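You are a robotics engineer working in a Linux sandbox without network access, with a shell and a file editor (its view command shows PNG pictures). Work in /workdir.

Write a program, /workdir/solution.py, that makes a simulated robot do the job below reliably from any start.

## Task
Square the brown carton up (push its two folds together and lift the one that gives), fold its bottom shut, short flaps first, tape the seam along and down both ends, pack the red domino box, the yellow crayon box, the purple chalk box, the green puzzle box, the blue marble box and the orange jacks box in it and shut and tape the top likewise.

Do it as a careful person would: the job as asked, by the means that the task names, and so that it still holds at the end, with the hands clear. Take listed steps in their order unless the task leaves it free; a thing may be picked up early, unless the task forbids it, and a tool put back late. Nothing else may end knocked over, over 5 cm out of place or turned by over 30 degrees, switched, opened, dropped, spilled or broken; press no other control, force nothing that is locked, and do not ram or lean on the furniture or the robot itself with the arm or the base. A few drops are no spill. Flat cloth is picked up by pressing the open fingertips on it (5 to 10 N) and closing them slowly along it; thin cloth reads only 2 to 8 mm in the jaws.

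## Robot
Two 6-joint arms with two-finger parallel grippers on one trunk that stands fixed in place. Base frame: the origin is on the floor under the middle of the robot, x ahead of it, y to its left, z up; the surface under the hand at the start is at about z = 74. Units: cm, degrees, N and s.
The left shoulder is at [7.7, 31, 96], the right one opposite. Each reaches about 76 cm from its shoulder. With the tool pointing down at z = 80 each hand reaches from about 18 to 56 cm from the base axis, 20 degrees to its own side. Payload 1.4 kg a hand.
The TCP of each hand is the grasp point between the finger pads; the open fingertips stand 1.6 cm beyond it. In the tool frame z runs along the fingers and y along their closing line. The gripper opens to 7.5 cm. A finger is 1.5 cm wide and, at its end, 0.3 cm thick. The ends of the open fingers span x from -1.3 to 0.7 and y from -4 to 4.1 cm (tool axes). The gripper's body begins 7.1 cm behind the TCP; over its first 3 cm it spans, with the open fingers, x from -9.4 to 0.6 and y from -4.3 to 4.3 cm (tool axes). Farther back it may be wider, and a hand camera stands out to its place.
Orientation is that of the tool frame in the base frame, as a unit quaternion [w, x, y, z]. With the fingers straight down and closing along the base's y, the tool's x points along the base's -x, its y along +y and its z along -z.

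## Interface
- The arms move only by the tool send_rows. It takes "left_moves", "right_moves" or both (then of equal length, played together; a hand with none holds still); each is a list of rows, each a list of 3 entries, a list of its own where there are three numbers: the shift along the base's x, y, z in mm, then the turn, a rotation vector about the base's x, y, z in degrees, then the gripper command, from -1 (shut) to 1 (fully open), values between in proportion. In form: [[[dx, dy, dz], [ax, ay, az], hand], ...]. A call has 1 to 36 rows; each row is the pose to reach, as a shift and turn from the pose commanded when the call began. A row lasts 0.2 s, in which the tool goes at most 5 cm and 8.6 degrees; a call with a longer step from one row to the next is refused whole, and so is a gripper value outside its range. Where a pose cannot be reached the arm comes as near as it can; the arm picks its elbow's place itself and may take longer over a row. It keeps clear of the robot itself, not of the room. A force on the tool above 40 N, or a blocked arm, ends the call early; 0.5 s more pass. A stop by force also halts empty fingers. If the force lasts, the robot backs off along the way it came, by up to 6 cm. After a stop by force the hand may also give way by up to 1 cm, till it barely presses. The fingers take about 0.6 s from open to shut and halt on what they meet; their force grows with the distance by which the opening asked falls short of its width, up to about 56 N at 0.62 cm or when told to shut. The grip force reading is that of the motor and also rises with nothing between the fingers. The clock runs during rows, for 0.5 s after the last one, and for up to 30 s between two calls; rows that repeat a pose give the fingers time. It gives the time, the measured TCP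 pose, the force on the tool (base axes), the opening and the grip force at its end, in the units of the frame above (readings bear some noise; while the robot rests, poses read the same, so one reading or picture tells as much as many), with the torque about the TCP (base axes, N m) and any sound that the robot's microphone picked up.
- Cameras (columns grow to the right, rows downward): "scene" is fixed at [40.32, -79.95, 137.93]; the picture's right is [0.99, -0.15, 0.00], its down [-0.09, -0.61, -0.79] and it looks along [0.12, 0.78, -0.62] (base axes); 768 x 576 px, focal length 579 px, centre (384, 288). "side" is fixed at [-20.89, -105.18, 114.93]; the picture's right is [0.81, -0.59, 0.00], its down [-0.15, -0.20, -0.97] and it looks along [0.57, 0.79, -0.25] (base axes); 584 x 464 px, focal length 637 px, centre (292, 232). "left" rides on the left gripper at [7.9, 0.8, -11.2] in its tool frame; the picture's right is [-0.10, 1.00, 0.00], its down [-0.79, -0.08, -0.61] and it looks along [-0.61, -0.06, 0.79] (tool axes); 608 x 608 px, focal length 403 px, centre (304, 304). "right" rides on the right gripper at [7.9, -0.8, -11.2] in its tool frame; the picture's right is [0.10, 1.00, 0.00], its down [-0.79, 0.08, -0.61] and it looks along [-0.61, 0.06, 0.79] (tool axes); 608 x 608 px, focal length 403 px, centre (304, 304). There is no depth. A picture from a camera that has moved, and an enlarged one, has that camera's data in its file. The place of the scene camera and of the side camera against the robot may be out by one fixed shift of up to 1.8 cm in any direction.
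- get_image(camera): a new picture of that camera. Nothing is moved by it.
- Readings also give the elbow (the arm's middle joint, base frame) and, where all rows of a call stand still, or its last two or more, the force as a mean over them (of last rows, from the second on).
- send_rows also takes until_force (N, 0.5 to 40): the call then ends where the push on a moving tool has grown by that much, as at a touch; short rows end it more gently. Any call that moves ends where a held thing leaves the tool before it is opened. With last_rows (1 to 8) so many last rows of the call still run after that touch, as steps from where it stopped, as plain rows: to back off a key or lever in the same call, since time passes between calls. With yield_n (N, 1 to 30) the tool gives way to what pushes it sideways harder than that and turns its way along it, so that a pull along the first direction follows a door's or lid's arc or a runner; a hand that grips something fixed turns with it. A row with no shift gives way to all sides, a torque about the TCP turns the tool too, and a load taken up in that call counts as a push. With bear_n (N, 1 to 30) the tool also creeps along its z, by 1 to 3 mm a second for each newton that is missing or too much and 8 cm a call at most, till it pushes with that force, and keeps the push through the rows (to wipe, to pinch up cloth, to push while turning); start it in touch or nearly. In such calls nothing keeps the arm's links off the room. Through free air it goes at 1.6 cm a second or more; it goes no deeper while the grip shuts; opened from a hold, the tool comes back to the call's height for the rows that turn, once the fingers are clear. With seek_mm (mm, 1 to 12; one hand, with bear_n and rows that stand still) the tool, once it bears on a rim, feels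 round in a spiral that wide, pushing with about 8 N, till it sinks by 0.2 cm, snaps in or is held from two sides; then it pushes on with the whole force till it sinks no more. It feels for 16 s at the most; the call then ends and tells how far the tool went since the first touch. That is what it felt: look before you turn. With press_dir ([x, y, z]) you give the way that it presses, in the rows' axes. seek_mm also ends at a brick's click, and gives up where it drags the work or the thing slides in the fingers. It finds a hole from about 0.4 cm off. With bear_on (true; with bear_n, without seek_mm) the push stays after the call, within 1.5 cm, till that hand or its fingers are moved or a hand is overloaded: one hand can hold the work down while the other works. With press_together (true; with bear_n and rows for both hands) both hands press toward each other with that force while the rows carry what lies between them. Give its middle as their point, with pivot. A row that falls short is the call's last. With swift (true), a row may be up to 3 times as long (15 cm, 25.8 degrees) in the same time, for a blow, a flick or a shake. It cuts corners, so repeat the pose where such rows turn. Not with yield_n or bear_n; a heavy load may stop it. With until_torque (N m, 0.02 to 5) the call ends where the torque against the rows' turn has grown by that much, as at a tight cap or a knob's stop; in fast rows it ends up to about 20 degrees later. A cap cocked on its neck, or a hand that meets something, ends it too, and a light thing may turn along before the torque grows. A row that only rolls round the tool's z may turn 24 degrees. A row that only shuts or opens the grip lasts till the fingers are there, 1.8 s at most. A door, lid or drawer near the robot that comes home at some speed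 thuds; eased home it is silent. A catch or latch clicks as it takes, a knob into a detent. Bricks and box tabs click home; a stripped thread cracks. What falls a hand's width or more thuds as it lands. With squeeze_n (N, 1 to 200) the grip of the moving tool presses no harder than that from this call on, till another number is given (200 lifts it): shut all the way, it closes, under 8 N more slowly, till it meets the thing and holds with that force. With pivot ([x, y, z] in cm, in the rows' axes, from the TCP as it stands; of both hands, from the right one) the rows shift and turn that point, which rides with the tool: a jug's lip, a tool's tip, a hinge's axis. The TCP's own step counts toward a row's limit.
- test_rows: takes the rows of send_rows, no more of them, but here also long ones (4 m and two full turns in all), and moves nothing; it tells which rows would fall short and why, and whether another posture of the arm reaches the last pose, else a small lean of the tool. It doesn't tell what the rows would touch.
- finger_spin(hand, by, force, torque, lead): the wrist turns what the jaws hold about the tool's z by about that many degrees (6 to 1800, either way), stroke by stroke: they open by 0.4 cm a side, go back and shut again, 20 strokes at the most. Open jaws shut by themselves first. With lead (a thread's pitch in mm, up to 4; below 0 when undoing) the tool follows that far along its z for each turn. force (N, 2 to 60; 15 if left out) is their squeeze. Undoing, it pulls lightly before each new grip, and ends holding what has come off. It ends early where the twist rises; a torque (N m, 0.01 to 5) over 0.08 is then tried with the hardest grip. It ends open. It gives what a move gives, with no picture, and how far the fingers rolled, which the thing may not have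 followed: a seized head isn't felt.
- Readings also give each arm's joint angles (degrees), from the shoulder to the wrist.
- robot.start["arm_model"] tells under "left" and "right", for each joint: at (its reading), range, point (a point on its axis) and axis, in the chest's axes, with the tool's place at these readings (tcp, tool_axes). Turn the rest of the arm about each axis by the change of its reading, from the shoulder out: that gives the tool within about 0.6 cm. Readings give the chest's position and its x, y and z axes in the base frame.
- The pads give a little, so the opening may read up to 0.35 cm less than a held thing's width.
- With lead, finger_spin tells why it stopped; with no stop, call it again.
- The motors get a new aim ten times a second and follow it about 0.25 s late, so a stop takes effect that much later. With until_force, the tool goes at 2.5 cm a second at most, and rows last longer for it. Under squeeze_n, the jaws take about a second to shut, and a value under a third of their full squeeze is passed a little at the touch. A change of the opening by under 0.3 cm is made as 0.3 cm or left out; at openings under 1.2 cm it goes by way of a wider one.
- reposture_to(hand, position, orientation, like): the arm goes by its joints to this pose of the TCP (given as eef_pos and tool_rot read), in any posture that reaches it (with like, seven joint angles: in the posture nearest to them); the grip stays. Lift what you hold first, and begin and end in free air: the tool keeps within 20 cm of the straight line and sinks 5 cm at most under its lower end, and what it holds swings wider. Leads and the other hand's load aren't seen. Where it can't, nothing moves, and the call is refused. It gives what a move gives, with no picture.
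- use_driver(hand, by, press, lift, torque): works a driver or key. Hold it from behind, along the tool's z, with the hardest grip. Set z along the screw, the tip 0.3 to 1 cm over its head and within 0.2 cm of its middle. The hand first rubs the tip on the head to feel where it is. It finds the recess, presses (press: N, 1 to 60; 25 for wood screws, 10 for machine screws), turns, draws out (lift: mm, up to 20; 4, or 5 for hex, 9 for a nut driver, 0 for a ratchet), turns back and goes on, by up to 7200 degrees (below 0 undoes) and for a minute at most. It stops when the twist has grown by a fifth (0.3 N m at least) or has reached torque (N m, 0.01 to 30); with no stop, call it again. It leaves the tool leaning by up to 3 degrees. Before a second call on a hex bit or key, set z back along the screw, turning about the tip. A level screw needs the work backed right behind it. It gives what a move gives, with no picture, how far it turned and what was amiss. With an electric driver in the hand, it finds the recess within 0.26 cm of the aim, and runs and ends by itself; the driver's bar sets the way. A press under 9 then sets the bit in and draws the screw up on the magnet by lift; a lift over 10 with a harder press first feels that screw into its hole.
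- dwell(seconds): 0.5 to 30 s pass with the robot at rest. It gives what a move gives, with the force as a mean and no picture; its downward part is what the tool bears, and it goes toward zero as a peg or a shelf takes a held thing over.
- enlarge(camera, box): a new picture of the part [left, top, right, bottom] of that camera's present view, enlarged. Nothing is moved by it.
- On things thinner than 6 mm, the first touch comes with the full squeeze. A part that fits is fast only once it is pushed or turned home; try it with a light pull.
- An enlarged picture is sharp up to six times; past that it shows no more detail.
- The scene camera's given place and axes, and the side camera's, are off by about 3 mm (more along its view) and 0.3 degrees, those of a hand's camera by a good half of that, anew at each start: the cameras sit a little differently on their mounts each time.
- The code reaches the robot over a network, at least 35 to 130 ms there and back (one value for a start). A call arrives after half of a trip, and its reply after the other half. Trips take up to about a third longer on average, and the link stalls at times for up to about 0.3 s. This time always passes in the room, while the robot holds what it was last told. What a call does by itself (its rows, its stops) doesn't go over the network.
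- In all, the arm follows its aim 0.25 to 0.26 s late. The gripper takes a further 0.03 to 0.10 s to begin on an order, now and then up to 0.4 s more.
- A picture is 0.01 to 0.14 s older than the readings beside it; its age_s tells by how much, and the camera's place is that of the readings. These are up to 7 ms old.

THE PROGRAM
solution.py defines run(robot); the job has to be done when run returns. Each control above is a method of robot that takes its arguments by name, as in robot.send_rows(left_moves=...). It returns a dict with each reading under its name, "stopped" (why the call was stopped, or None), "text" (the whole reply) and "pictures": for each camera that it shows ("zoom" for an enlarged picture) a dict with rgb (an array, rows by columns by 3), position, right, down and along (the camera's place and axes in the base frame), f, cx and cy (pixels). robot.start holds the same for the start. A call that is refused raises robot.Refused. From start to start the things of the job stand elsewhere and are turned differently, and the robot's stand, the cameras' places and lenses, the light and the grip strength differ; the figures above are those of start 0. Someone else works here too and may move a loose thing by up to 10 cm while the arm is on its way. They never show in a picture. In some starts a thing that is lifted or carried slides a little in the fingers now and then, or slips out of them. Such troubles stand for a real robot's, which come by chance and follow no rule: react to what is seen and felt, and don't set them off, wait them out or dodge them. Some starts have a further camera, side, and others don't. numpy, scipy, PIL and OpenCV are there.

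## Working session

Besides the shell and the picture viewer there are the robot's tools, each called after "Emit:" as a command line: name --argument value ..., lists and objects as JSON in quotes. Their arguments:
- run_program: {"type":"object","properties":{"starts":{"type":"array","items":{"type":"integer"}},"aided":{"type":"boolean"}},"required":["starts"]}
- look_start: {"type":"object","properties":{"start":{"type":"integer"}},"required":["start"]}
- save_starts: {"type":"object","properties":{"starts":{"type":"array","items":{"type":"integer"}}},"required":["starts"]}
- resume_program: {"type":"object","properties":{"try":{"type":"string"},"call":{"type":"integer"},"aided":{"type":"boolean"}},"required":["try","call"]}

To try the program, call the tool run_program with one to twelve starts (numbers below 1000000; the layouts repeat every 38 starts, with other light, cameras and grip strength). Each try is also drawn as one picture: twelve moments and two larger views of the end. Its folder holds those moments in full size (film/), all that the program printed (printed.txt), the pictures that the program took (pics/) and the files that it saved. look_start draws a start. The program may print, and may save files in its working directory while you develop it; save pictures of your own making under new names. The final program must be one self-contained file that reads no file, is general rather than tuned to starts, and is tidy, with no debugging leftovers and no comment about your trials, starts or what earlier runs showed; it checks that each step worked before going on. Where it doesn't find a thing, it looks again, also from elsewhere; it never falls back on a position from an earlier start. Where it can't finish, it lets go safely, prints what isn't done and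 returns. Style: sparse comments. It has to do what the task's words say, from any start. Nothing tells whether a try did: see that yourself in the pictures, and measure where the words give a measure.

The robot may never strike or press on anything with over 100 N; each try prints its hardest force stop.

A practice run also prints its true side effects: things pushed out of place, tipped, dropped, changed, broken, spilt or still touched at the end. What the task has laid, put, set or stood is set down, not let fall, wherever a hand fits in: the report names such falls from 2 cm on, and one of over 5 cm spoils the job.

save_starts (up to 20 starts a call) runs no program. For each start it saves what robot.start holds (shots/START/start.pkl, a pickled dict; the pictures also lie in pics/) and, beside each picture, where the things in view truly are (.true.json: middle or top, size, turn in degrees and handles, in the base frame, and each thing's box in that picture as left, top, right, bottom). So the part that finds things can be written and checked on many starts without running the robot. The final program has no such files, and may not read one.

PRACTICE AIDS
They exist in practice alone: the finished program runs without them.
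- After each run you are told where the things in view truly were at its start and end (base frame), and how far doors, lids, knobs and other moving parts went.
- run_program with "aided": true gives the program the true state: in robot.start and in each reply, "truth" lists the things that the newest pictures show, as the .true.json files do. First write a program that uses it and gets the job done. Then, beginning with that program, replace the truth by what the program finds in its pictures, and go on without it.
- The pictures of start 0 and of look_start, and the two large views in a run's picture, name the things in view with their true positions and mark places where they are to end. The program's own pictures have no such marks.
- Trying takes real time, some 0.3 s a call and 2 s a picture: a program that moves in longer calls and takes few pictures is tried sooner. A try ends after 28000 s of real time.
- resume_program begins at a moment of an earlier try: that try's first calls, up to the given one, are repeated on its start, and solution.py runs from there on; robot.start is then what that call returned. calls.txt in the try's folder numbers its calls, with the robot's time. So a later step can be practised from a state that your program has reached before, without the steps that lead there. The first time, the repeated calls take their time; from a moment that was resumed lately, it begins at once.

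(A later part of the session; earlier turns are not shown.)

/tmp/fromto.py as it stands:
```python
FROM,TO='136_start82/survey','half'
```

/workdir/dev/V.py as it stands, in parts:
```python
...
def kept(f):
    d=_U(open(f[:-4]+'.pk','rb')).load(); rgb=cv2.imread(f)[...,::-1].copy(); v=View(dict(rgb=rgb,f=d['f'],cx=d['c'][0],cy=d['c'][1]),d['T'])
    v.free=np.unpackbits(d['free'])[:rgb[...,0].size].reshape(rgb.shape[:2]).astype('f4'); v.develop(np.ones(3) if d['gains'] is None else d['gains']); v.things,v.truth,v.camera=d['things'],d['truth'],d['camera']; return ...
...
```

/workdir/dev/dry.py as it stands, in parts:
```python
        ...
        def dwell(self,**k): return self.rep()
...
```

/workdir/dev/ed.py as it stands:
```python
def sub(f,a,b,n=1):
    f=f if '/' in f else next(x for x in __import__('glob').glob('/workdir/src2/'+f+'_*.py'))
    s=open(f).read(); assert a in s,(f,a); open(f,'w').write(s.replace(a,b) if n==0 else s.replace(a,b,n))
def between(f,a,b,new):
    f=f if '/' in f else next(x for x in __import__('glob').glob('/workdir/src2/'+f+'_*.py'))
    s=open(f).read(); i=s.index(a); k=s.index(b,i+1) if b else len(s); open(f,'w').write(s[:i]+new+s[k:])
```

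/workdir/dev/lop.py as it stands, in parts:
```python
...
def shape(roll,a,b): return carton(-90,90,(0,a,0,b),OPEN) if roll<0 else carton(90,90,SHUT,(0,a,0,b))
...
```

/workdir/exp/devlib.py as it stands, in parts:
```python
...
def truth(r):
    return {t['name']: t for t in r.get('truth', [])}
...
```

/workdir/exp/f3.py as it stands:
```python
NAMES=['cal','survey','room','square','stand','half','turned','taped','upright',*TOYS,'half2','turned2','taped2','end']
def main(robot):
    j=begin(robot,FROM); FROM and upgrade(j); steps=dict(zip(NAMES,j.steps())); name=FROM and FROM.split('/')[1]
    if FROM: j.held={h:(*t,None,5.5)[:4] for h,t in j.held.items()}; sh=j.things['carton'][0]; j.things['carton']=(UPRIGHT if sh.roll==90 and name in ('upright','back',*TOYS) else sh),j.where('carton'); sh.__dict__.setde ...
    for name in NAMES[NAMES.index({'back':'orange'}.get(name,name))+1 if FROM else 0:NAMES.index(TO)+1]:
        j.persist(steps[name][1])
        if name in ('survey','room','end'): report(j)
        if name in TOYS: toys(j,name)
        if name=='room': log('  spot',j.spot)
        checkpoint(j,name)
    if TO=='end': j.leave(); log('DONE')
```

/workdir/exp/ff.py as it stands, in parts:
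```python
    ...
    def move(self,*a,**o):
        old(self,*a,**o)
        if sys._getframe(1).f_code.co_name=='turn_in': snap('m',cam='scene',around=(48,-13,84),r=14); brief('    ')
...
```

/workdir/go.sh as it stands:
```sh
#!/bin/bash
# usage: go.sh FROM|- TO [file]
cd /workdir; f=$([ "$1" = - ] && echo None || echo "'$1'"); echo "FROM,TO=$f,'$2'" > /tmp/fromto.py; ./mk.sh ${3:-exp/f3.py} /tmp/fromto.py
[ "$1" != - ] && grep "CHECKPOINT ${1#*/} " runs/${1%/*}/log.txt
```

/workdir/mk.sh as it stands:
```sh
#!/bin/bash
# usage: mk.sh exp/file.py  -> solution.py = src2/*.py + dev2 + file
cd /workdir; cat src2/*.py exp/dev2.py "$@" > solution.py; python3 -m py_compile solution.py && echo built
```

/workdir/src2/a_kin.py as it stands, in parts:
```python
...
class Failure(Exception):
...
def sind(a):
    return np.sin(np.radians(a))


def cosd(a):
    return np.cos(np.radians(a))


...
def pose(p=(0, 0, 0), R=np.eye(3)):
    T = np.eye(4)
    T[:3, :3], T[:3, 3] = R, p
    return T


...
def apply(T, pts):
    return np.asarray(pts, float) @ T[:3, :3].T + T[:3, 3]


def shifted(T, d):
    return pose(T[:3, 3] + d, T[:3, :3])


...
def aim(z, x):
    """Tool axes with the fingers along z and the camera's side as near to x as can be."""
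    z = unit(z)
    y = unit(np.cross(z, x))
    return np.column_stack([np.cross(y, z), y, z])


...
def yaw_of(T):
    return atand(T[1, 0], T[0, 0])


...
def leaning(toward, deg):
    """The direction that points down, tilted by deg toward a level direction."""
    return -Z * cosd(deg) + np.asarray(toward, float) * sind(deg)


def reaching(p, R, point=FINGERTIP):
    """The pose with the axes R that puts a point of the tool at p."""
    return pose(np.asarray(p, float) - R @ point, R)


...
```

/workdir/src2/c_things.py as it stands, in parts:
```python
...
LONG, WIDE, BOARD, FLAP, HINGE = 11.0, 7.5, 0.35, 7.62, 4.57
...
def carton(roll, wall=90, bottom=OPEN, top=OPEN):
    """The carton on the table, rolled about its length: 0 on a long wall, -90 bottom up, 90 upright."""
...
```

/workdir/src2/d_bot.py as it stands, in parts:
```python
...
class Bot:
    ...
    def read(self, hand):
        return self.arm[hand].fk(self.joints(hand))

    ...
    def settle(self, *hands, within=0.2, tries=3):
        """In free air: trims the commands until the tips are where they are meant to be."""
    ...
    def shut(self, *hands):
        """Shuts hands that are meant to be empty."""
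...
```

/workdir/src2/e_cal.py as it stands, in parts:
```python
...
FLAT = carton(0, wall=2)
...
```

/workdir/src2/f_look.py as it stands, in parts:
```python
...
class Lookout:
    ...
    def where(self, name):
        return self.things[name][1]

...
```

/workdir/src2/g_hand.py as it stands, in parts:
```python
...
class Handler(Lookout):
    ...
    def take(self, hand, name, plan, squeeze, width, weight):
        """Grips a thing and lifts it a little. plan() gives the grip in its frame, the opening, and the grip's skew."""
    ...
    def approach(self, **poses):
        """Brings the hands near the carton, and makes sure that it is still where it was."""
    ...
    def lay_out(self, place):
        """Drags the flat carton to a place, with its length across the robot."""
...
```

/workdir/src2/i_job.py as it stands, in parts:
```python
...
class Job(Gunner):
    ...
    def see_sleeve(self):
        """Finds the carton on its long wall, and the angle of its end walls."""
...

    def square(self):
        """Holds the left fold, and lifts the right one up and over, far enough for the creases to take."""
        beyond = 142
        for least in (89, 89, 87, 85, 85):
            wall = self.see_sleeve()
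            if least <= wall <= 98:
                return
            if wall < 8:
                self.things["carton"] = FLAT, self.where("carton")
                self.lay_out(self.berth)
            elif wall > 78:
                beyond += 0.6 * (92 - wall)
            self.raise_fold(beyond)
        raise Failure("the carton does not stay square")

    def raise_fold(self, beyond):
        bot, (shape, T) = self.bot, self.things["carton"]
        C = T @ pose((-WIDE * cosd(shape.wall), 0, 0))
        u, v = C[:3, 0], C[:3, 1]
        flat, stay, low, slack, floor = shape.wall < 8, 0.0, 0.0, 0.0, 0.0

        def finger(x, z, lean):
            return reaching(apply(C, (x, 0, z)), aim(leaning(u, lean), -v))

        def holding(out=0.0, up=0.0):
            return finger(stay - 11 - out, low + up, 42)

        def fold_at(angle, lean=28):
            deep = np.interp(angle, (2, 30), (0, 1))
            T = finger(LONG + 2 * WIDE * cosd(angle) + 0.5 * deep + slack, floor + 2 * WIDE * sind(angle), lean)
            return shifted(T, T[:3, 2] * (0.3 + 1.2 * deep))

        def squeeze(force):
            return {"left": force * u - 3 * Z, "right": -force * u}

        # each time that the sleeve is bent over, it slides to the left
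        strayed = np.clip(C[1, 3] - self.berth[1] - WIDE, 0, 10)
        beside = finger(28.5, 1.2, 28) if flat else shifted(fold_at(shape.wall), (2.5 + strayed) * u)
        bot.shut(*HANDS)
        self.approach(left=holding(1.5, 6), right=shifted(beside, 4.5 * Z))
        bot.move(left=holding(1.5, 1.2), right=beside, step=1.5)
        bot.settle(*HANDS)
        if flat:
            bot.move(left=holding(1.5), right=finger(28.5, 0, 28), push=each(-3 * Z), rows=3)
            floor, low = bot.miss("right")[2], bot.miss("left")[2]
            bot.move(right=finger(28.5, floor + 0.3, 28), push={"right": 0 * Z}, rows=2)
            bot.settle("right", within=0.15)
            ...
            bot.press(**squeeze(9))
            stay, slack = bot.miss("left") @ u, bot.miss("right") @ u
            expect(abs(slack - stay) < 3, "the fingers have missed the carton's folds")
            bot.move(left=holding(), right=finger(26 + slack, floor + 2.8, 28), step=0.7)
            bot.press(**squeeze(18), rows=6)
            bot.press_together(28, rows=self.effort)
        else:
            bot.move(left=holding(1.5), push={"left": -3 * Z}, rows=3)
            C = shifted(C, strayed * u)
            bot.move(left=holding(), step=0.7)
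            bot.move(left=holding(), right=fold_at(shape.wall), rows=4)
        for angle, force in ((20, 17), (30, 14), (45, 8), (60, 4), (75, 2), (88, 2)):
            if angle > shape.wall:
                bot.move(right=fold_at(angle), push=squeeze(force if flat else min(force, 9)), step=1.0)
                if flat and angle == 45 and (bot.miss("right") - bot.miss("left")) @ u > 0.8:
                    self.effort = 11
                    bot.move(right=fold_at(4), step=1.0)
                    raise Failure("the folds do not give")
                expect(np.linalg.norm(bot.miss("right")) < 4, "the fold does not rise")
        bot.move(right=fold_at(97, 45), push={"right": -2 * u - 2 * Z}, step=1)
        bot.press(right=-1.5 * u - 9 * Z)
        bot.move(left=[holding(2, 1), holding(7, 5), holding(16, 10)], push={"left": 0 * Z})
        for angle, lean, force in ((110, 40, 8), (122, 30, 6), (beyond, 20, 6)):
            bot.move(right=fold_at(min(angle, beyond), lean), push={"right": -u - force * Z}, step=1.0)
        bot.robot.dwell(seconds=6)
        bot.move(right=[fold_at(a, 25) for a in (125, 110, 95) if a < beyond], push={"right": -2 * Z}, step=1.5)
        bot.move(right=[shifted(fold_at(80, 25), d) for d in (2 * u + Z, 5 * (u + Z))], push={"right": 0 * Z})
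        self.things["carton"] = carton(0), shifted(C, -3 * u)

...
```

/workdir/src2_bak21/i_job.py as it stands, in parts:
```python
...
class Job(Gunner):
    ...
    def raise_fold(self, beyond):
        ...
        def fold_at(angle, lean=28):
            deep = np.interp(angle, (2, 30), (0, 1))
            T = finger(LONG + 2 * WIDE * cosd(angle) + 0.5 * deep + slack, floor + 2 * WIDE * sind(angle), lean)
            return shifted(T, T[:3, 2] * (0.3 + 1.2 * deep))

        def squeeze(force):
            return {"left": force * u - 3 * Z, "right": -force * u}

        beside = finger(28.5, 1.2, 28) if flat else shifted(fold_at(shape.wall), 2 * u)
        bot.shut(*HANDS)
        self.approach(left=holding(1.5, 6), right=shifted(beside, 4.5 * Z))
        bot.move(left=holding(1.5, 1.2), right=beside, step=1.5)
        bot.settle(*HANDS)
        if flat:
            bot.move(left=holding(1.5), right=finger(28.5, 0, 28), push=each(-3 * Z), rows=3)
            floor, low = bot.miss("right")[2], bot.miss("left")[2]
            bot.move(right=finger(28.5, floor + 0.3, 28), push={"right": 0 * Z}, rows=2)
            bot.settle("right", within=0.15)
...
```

```bash
cd /workdir; grep "raise_fold" runs/139_start82/trace.txt | grep -v settle | sed -n '24,64p' | cut -c1-150 | sed 's/square:1980>//'; cat > /tmp/p.py <<'E'
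exec(open('/workdir/dev/V.py').read())
fs=sorted(glob.glob('runs/139_start82/s*_*scene.png')); i=[k for k,f in enumerate(fs) if 'see_sleeve' in f][0]
for f in fs[i:i+20]:
    v=kept(f); c=v.truth.get('brown carton'); fl={k.split()[2]:t['now'] for k,t in v.truth.items() if k.endswith('wall') and 'now' in t}
    sh,T=v.things['carton']; print(f.split('/')[-1],c and (c['centre'],c['yaw'],c['tilt']),fl.get('left'),'| before',sh.wall,T[:2,3],round(yaw_of(T)))
E
python3 /tmp/p.py
```

```text
207 raise_fold:2025 l [52.2 -2.4 74. ] e[0. 0. 0.] r0 w0.0
235 raise_fold:2008 l [52.1 -1.1 75.4] e[ 0.1 -0.1  0.2] r0 w0.0 r [ 46.6 -34.6  87.1] e[-0.1 -0.  -0.1] r0 w0.0
239 raise_fold:2023 l [51.8 -0.9 73.9] e[-0.1  0.  -0.1] r0 w0.0 p[-0. -0. -3.]
240 raise_fold:2025 l [52.3 -4.1 74. ] e[ 1.1  1.5 -0. ] r3 w0.0 p[-0. -0. -3.]
241 raise_fold:2026 l [52.4 -4.3 74. ] e[1.1 1.3 0. ] r3 w0.0 p[-0. -0. -3.] r [ 47.2 -32.1  87.4] e[ 0.1 -0.   0.2] r0 w0.0
242 raise_fold:2029 l [52.4 -4.5 74.1] e[1.1 1.1 0.1] r3 w0.0 p[-0. -2. -3.] r [ 48.  -28.8  88. ] e[0.5 0.2 0.4] r1 w0.0 p[ 0.  2. -0.]
243 raise_fold:2035 l [52.4 -4.5 74.1] e[1.1 1.1 0.1] r3 w0.0 p[-0. -2. -3.] r [ 48.1 -25.7  87.5] e[ 0.2  1.3 -0.3] r3 w0.0 p[ 0.  2. -2.
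244 raise_fold:2036 l [52.4 -4.5 74.1] e[1.1 1.1 0.1] r3 w0.0 p[-0. -2. -3.] r [ 48.4 -25.5  86.3] e[ 0.6  1.6 -1.5] r4 w0.0 p[ 0.  1. -9.
245 raise_fold:2037 l [54.1 10.1 84. ] e[ 0.4 -0.1  0. ] r1 w0.0 r [ 48.6 -25.   85.5] e[ 0.7  2.  -2.3] r5 w0.0 p[ 0.  1. -9.]
246 raise_fold:2039 r [ 48.8 -22.1  84.3] e[ 0.4  1.6 -2.6] r5 w0.0 p[ 0.  1. -8.]
247 raise_fold:2039 r [ 49.5 -19.6  83.9] e[ 0.7  1.1 -1.6] r3 w0.0 p[ 0.  1. -6.]
248 raise_fold:2039 r [ 49.8 -16.   80.6] e[ 0.2  0.6 -1.2] r1 w0.0 p[ 0.  1. -6.]
250 raise_fold:2041 r [ 47.6 -27.1  86.4] e[-0.3  0.  -1.2] r2 w0.0 p[-0. -0. -2.]
251 raise_fold:2042 r [ 46.8 -36.   92.2] e[ 0.3 -0.  -0.2] r1 w0.0
262 raise_fold:2008 l [52.8  3.9 74.8] e[-0.4  0.  -0.4] r1 w0.0 r [ 46.2 -33.2  87.5] e[-0.1 -0.1  0. ] r0 w0.0
266 raise_fold:2023 l [52.7  4.1 73.9] e[-0.5  0.2 -0.1] r1 w0.0 p[-0. -0. -3.]
267 raise_fold:2025 l [52.6 -0.4 74. ] e[0. 0. 0.] r0 w0.0
289 raise_fold:2008 l [52.3  0.6 74.9] e[-0.5  0.  -0.3] r1 w0.0 r [ 45.7 -33.6  87.4] e[-0.2 -0.2 -0. ] r1 w0.0
291 raise_fold:2023 l [53.   0.8 73.9] e[ 0.2  0.2 -0.1] r1 w0.0 p[-0. -0. -3.]
292 raise_fold:2025 l [53.3 -3.4 74. ] e[ 1.8  2.2 -0. ] r4 w0.0 p[-0. -0. -3.]
293 raise_fold:2026 l [53.2 -3.7 74. ] e[ 1.7  1.9 -0. ] r4 w0.0 p[-0. -0. -3.] r [ 46.4 -30.8  87.6] e[0.1 0.1 0.1] r0 w0.0
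294 raise_fold:2029 l [53.2 -4.  74. ] e[1.7 1.6 0. ] r3 w0.0 p[-0. -2. -3.] r [ 47.1 -27.9  88. ] e[0.4 0.9 0.3] r2 w0.0 p[ 0.  2. -0.]
295 raise_fold:2035 l [53.2 -4.1 74. ] e[1.7 1.6 0. ] r3 w0.0 p[-0. -2. -3.] r [ 47.6 -25.8  88.3] e[0.4 1.1 0.5] r3 w0.0 p[ 0.  2. -2.]
296 raise_fold:2036 l [53.2 -4.1 74. ] e[1.7 1.5 0. ] r3 w0.0 p[-0. -2. -3.] r [ 47.5 -26.2  88.2] e[0.4 0.8 0.4] r2 w0.0 p[ 0.  1. -9.]
297 raise_fold:2037 l [55.3 10.  83.9] e[ 0.5 -0.  -0.1] r1 w0.0 r [ 47.5 -26.2  88.2] e[0.4 0.7 0.4] r2 w0.0 p[ 0.  1. -9.]
298 raise_fold:2039 r [ 47.7 -22.2  84.2] e[-0.1  1.3 -2.8] r4 w0.0 p[ 0.  1. -8.]
299 raise_fold:2039 r [ 48.8 -19.6  83.7] e[ 0.4  1.  -1.7] r3 w0.0 p[ 0.  1. -6.]
300 raise_fold:2039 r [ 48.9 -16.3  79.8] e[-0.6 -0.8 -0.4] r2 w0.0 p[ 0.  1. -6.]
302 raise_fold:2041 r [ 47.1 -26.6  86.2] e[-0.   0.4 -1.4] r1 w0.0 p[-0. -0. -2.]
303 raise_fold:2042 r [ 45.7 -35.6  91.9] e[ 0.4  0.1 -0.5] r1 w0.0
314 raise_fold:2008 l [54.8  3.5 75.7] e[ 0.  -0.2  0.5] r0 w0.0 r [ 46.  -31.5  87.5] e[ 0.   0.  -0.1] r0 w0.0
316 raise_fold:2023 l [54.2  3.8 73.9] e[-0.5  0.1 -0.1] r2 w0.0 p[-0. -0. -3.]
317 raise_fold:2025 l [54.8 -2.6 74. ] e[2.4 3.  0. ] r5 w0.0 p[-0. -0. -3.]
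318 raise_fold:2026 l [54.4 -3.6 74.1] e[2.  1.9 0.1] r4 w0.0 p[-0. -0. -3.] r [ 46.5 -29.1  87.8] e[-0.1 -0.   0.1] r0 w0.0
319 raise_fold:2029 l [54.2 -3.9 74.1] e[1.8 1.7 0.1] r4 w0.0 p[-0. -2. -3.] r [ 47.1 -27.8  88.1] e[0.4 0.8 0.4] r2 w0.0 p[ 0.  2. -0.]
320 raise_fold:2035 l [53.7 -4.6 74.1] e[1.3 1.  0.1] r4 w0.0 p[-0. -2. -3.] r [ 47.4 -25.4  87.4] e[ 0.2  1.3 -0.4] r3 w0.0 p[ 0.  2. -2.
321 raise_fold:2036 l [53.4 -5.1 74.1] e[1.  0.5 0.1] r3 w0.0 p[-0. -2. -3.] r [ 47.6 -25.2  86.7] e[ 0.4  1.5 -1.1] r3 w0.0 p[ 0.  1. -9.
322 raise_fold:2037 l [56.4  9.9 83.1] e[ 0.2 -0.  -0.9] r1 w0.0 r [ 47.9 -24.7  85.5] e[ 0.7  2.  -2.4] r4 w0.0 p[ 0.  1. -9.]
323 raise_fold:2039 r [ 48.6 -21.8  84.3] e[ 0.6  1.6 -2.7] r4 w0.0 p[ 0.  1. -8.]
324 raise_fold:2039 r [ 49.3 -19.4  83.7] e[ 0.5  1.1 -1.7] r3 w0.0 p[ 0.  1. -6.]
325 raise_fold:2039 r [ 49.6 -16.1  79.7] e[-0.5 -1.2  0.3] r3 w0.0 p[ 0.  1. -6.]
s030_see_sleeve_scene.png ([57.4, -19.8, 74.2], -120.0, 0) None | before 2 [ 52.7  -26.37] -121
s031_approach_scene.png ([57.4, -19.8, 74.2], -120.0, 0) 2.0 | before 2 [ 52.69 -26.39] -121
s034_see_carton_scene.png ([50.0, -16.6, 74.2], -94.0, 0) 2.0 | before 2 [ 47. -24.] -90
s035_approach_scene.png ([50.0, -16.6, 74.2], -94.0, 0) 2.0 | before 2 [ 48.51 -24.17] -95
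s038_see_sleeve_scene.png ([51.5, -8.8, 74.2], -98.0, 0) 81.8 | before 90 [ 49.35 -13.71] -95
s039_approach_scene.png ([51.5, -8.8, 74.2], -98.0, 0) 81.8 | before 81 [50.5  -9.75] -98
s042_see_carton_scene.png ([50.8, -13.5, 74.2], -99.0, 0) 76.6 | before 81 [50.5  -9.75] -98
s045_see_carton_scene.png ([50.8, -13.5, 74.2], -99.0, 0) 76.6 | before 81 [50.5  -9.75] -98
s046_see_sleeve_scene.png ([50.8, -13.5, 74.2], -99.0, 0) 76.6 | before 90 [ 49.36 -17.3 ] -99
s047_approach_scene.png ([50.8, -13.5, 74.2], -99.0, 0) 76.6 | before 76 [ 49.75 -15.13] -99
s050_see_sleeve_scene.png ([51.7, -8.6, 74.2], -100.0, 0) 81.8 | before 90 [ 50.01 -13.5 ] -99
s051_approach_scene.png ([51.7, -8.6, 74.2], -100.0, 0) 81.8 | before 81 [50.7  -9.54] -101
s054_see_carton_scene.png ([51.1, -11.5, 74.2], -101.0, 0) 78.9 | before 81 [50.7  -9.54] -101
s055_see_sleeve_scene.png ([51.1, -11.5, 74.2], -101.0, 0) 78.9 | before 90 [ 49.67 -14.63] -101
s056_approach_scene.png ([51.1, -11.5, 74.2], -101.0, 0) 78.9 | before 80 [ 50.04 -12.88] -102
s059_see_sleeve_scene.png ([52.6, -8.3, 74.2], -104.0, 0) 85.9 | before 90 [ 49.92 -13.46] -102
s060_approach_scene.png ([52.6, -8.3, 74.2], -104.0, 0) 85.9 | before 86 [51.61 -8.89] -104
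s063_see_sleeve_scene.png ([52.5, -9.8, 74.2], -107.0, 0) 92.5 | before 90 [ 50.51 -13.35] -104
s064_approach_scene.png ([52.5, -9.8, 74.2], -107.0, 0) 92.5 | before 93 [51.74 -9.47] -108
s066_see_carton_scene.png ([37.3, -11.5, 86.1], -90.0, 90) 88.3 | before 93 [51.74 -9.47] -108
```

```bash
cd /workdir; cat > /tmp/e.py <<'E'
exec(open('/workdir/dev/ed.py').read())
between('i','    def square(self):','        bot, (shape, T) = self.bot, self.things["carton"]\n        C = T @ pose((-WIDE * cosd(shape.wall), 0, 0))',
'''    def square(self):
        for least in (89, 89, 87, 85, 85):
            wall = self.see_sleeve()
            if wall >= least:
                return
            if wall < 8:
                self.things["carton"] = FLAT, self.where("carton")
                self.lay_out(self.berth)
            if wall < 65:
                self.raise_fold()
            else:
                self.bend_over()
        raise Failure("the carton does not stay square")

    def bend_over(self):
        """Presses on top of a sleeve that has sprung back, and takes it well past square."""
        bot, (shape, T) = self.bot, self.things["carton"]
        C = T @ pose(-WIDE * cosd(shape.wall) * X)

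        def on_top(angle):
            p = apply(C, (LONG - 2.5 + 2 * WIDE * cosd(angle), 0, 2 * WIDE * sind(angle) + 2 * BOARD))
            return reaching(p, aim(leaning(C[:3, 0], 15), -C[:3, 1]))

        bot.shut("right")
        self.approach(right=shifted(on_top(shape.wall), 3 * Z))
        bot.settle("right", tries=1)
        bot.move(right=on_top(shape.wall), push={"right": -5 * Z}, step=0.8)
        bot.move(right=[on_top(a) for a in np.linspace(shape.wall, 138, 8)[1:]], push={"right": -10 * Z}, step=0.8)
        bot.robot.dwell(seconds=6)
        bot.move(right=[on_top(a) for a in (125, 110, 95)], push={"right": -2 * Z}, step=1.2)
        bot.move(right=shifted(on_top(95), 4 * Z), push={"right": 0 * Z}, step=1)
        self.things["carton"] = carton(0), C

    def raise_fold(self):
        """Holds the left fold, and lifts the right one up and over, far enough for the creases to take."""
''')
sub('i','''        # each time that the sleeve is bent over, it slides to the left
        strayed = np.clip(C[1, 3] - self.berth[1] - WIDE, 0, 10)
        beside = finger(28.5, 1.2, 28) if flat else shifted(fold_at(shape.wall), (2.5 + strayed) * u)
''','''        beside = finger(28.5, 1.2, 28) if flat else shifted(fold_at(shape.wall), 2 * u)
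''')
sub('i','''            C = shifted(C, strayed * u)
            bot.move(left=holding(), step=0.7)
''','')
sub('i','(122, 30, 6), (beyond, 20, 6)):\n            bot.move(right=fold_at(min(angle, beyond), lean)','(122, 30, 6), (142, 20, 6)):\n            bot.move(right=fold_at(angle, lean)')
sub('i','for a in (125, 110, 95) if a < beyond]','for a in (125, 110, 95)]')
E
python3 /tmp/e.py; grep -n beyond src2/i_job.py | head -4; awk 'length>120' src2/*.py; ./go.sh 139_start82/room stand
```

```text
281:        beyond = np.interp(shape.wall, (66, 88, 92, 114), (105, 95, 85, 75))
283:        stations = [(T, shape.wall, 0), *lifted, (goal, beyond, 0.8), (goal, 90, 0.8), (goal, 90, -0.3)]
395:        def pinch(hand, angle, radius, x=5.8, lean=32, beyond=0.0, back=0.0, off=0.0, tilt=None):
398:            p = apply(B, (-s * x, WIDE + beyond, 0)) + rot(u, angle) @ (radius * Z + off * v)
built
CHECKPOINT room call 133 t 200.5 real 114
```

Emit:
resume_program --try "139_start82" --call 133 --aided true

```text
start 82: the program ran to its end; ended at 363 s after 88 calls; force stops 0; side effects: none; picture: runs/140_start82/film.png
truly, at the start (base frame, cm): red domino box middle [60.0, 2.7, 75.7], turned 162.0 degrees; brown carton inside top [54.0, -17.8, 81.8], turned -120.0 degrees; yellow crayon box middle [40.3, -9.6, 75.1], turned 175.0 degrees; purple chalk box middle [44.5, 21.1, 75.3], turned -167.0 degrees; green puzzle box middle [54.4, 18.7, 75.8], turned -87.0 degrees; blue marble box middle [40.0, 3.6, 75.8], turned -19.0 degrees; orange jacks box middle [70.3, 3.9, 75.5], turned 5.0 degrees; brown carton back bottom flap middle [42.6, -28.5, 75.1], turned to 0.0 degrees (shut 90.0, open 0.0); brown carton right bottom flap middle [41.1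, -31.8, 74.4], turned to -0.0 degrees (shut 90.0, open 0.0); brown carton front bottom flap middle [50.2, -15.6, 74.2], turned to 0.0 degrees (shut 90.0, open 0.0); brown carton left bottom flap middle [52.3, -12.8, 74.8], turned to 0.0 degrees (shut 90.0, open 0.0); brown carton back wall middle [49.8, -32.8, 75.1], turned to 178.0 degrees (shut 90.0, open 0.0); pink gift tray middle [55.0, 57.8, 76.5], turned -90.0 degrees; brown carton right wall middle [48.0, -35.8, 74.4], turned to 2.0 degrees (shut 90.0, open 0.0); brown carton left wall middle [59.2, -16.8, 74.8], turned to 2.0 degrees (shut 90.0, open 0.0); brown carton back top flap middle [57.0, -37.0, 75.1], turned to 0.0 degrees (shut 90.0, open 0.0)
truly, at the end (base frame, cm): brown carton middle [37.4, -11.9, 86.1], turned -90.0 degrees; red domino box middle [40.2, 28.8, 75.7], turned -160.0 degrees; brown carton inside top [45.1, -11.9, 90.1], turned -90.0 degrees; yellow crayon box middle [63.7, 26.4, 75.1], turned 121.0 degrees; purple chalk box middle [44.5, 21.1, 75.3], turned -167.0 degrees; green puzzle box middle [54.4, 18.7, 75.8], turned -87.0 degrees; blue marble box middle [40.4, 11.2, 75.8], turned 21.0 degrees; orange jacks box middle [70.3, 3.9, 75.5], turned 5.0 degrees; brown carton left bottom flap middle [45.1, -0.7, 94.1], turned to 0.4 degrees (shut 90.0, open 0.0); brown carton left wall middle [45.1, -0.7, 86.1], turned to 90.4 degrees (shut 90.0, open 0.0); brown carton front bottom flap middle [37.4, -11.9, 94.5], turned to 0.0 degrees (shut 90.0, open 0.0); brown carton left top flap middle [45.1, -0.7, 78.2], turned to -0.0 degrees (shut 90.0, open 0.0); brown carton back bottom flap middle [52.7, -11.8, 94.5], turned to 1.0 degrees (shut 90.0, open 0.0); brown carton front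 top flap middle [37.5, -11.9, 77.8], turned to 0.6 degrees (shut 90.0, open 0.0); brown carton right bottom flap middle [45.1, -23.0, 94.1], turned to -0.0 degrees (shut 90.0, open 0.0); brown carton back wall middle [52.8, -11.8, 86.1], turned to 89.6 degrees (shut 90.0, open 0.0)
truly, parts that move: brown carton back bottom flap turns from 90 (shut) to 0 (open) degrees: 0 at the start, -1.1 to 1 on the way, 1 at the end; brown carton right bottom flap turns from 90 (shut) to 0 (open) degrees: -0 at the start, -0 to -0 on the way, -0 at the end; brown carton front bottom flap turns from 90 (shut) to 0 (open) degrees: 0 at the start, 0 to 0 on the way, 0 at the end; brown carton left bottom flap turns from 90 (shut) to 0 (open) degrees: 0 at the start, 0 to 0.4 on the way, 0.4 at the end; brown carton back wall turns from 90 (shut) to 0 (open) degrees: 178 at the start, 45 to 178 on the way, 89.6 at the end; brown carton right wall turns from 90 (shut) to 0 (open) degrees: 2 at the start, 2 to 135 on the way, 90.4 at the end; brown carton left wall turns from 90 (shut) to 0 (open) degrees: 2 at the start, 2 to 135 on the way, 90.4 at the end; brown carton back top flap turns from 90 (shut) to 0 (open) degrees: 0 at the start, 0 to 0.5 on the way, 0.4 at the end
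```

```bash
cd /workdir; cut -c1-190 runs/140_start82/log.txt; grep bend_over runs/140_start82/trace.txt | cut -c1-130; sed -i 's/139_start82/140_start82/' /tmp/p.py; python3 /tmp/p.py
```

```text
  see square:1975>lay_out:1565 (47.0,-24.0,-90)->(48.1,-24.3,-92) r0 w2 n276 sh0.98 sc0.91 v1 | [49.2, -16.7, 74.2] yaw -92.0 tilt 0 wall 2.0 
CHECKPOINT square call 205 t 325.9 real 180
  see stand:2148>set_on_end:2140 (44.0,-12.2,-90)->(44.3,-11.9,-90) r-90 w90 n385 sh0.97 sc0.57 v1 | [37.4, -11.9, 86.1] yaw -90.0 tilt 90 wall 90.4 
CHECKPOINT stand call 221 t 363.0 real 207
198 square:1979>bend_over:1994 r [ 48.9 -20.1  89.8] e[ 0.2 -0.1  0.2] r1 w0.0 p[-0. -0. -5.]
199 square:1979>bend_over:1995 r [48.7 -8.8 85.5] e[-0.7 -2.   0.8] r3 w0.0 p[ -0.  -0. -10.]
201 square:1979>bend_over:1997 r [ 48.9 -16.5  88.1] e[-0.   0.1 -1.5] r1 w0.0 p[-0. -0. -2.]
202 square:1979>bend_over:1998 r [ 48.9 -16.8  92.4] e[ 0.  -0.2 -1.3] r2 w0.0
s030_see_sleeve_scene.png ([57.4, -19.8, 74.2], -120.0, 0) None | before 2 [ 52.7  -26.37] -121
s031_approach_scene.png ([57.4, -19.8, 74.2], -120.0, 0) 2.0 | before 2 [ 52.69 -26.39] -121
s034_see_carton_scene.png ([49.2, -16.7, 74.2], -92.0, 0) 2.0 | before 2 [ 47. -24.] -90
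s035_approach_scene.png ([49.2, -16.7, 74.2], -92.0, 0) 2.0 | before 2 [ 48.12 -24.29] -92
s038_see_sleeve_scene.png ([50.1, -9.4, 74.2], -92.0, 0) 81.9 | before 90 [ 48.47 -13.8 ] -92
s039_approach_scene.png ([50.1, -9.4, 74.2], -92.0, 0) 81.9 | before 82 [ 49.19 -10.45] -93
s041_see_sleeve_scene.png ([49.2, -16.0, 74.2], -92.0, 0) 92.5 | before 90 [49.24 -9.41] -93
s042_approach_scene.png ([49.2, -16.0, 74.2], -92.0, 0) 92.5 | before 93 [ 48.35 -15.66] -93
s044_see_carton_scene.png ([37.4, -11.9, 86.1], -90.0, 90) 90.4 | before 93 [ 48.35 -15.66] -93
```

```bash
cd /workdir && ls && ls runs | tail -20 && df -h . | tail -1 && wc -l src2/*.py && cat go.sh s.sh
```

```text
__pycache__
dev
dry.sh
exp
go.sh
l.sh
mk.sh
o.sh
pics
runs
s.sh
shots
solution.py
src
src2
src2_bak21
start0
t.sh
v.sh
134_start67
134_start68
134_start71
134_start72
134_start73
134_start74
134_start75
135_start71
136_start76
136_start77
136_start78
136_start79
136_start80
136_start81
136_start82
136_start83
137_start80
138_start80
139_start82
140_start82
/dev/vda        252G   78G  3.7G  96% /
   213 src2/a_kin.py
   298 src2/b_see.py
    79 src2/c_things.py
   428 src2/d_bot.py
    78 src2/e_cal.py
   174 src2/f_look.py
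   397 src2/g_hand.py
   231 src2/h_gun.py
   811 src2/i_job.py
  2709 total
#!/bin/bash
# usage: go.sh FROM|- TO [file]
cd /workdir; f=$([ "$1" = - ] && echo None || echo "'$1'"); echo "FROM,TO=$f,'$2'" > /tmp/fromto.py; ./mk.sh ${3:-exp/f3.py} /tmp/fromto.py
[ "$1" != - ] && grep "CHECKPOINT ${1#*/} " runs/${1%/*}/log.txt
#!/bin/bash
# summary of runs: s.sh 083 084 ...
cd /workdir; for n in "${@:-$(ls runs | tail -1 | cut -c1-3)}"; do for d in runs/${n}_*; do echo "== $d: $(grep CHECKPOINT $d/log.txt | tail -1)"; awk '/CHECKPOINT/{c=$2; next} /!! (FAIL|REACH)|ABORT|DONE|TOY|  tape /{print "  [" c "]" substr($0,1,175)}' $d/log.txt | grep -v "${EX:-zzzz}"; done; done
```

```bash
cd /workdir && du -sh runs shots pics exp dev /tmp 2>/dev/null; du -sh runs/* | sort -h | tail -8; ls runs | wc -l; ls runs | head -5; du -sh runs/136_start76/* | sort -h | tail -6
```

```text
76G	runs
234M	shots
19M	pics
180K	exp
232K	dev
60M	/tmp
1.1G	runs/130_start61
1.1G	runs/130_start62
1.1G	runs/130_start65
1.1G	runs/134_start66
1.1G	runs/136_start77
1.1G	runs/136_start80
1.1G	runs/136_start83
1.2G	runs/126_start52
257
003_start10
004_start0
005_start10
005_start12
005_start15
38M	runs/136_start76/taped2.ck
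38M	runs/136_start76/turned.ck
38M	runs/136_start76/turned2.ck
38M	runs/136_start76/upright.ck
38M	runs/136_start76/yellow.ck
123M	runs/136_start76/pics
```

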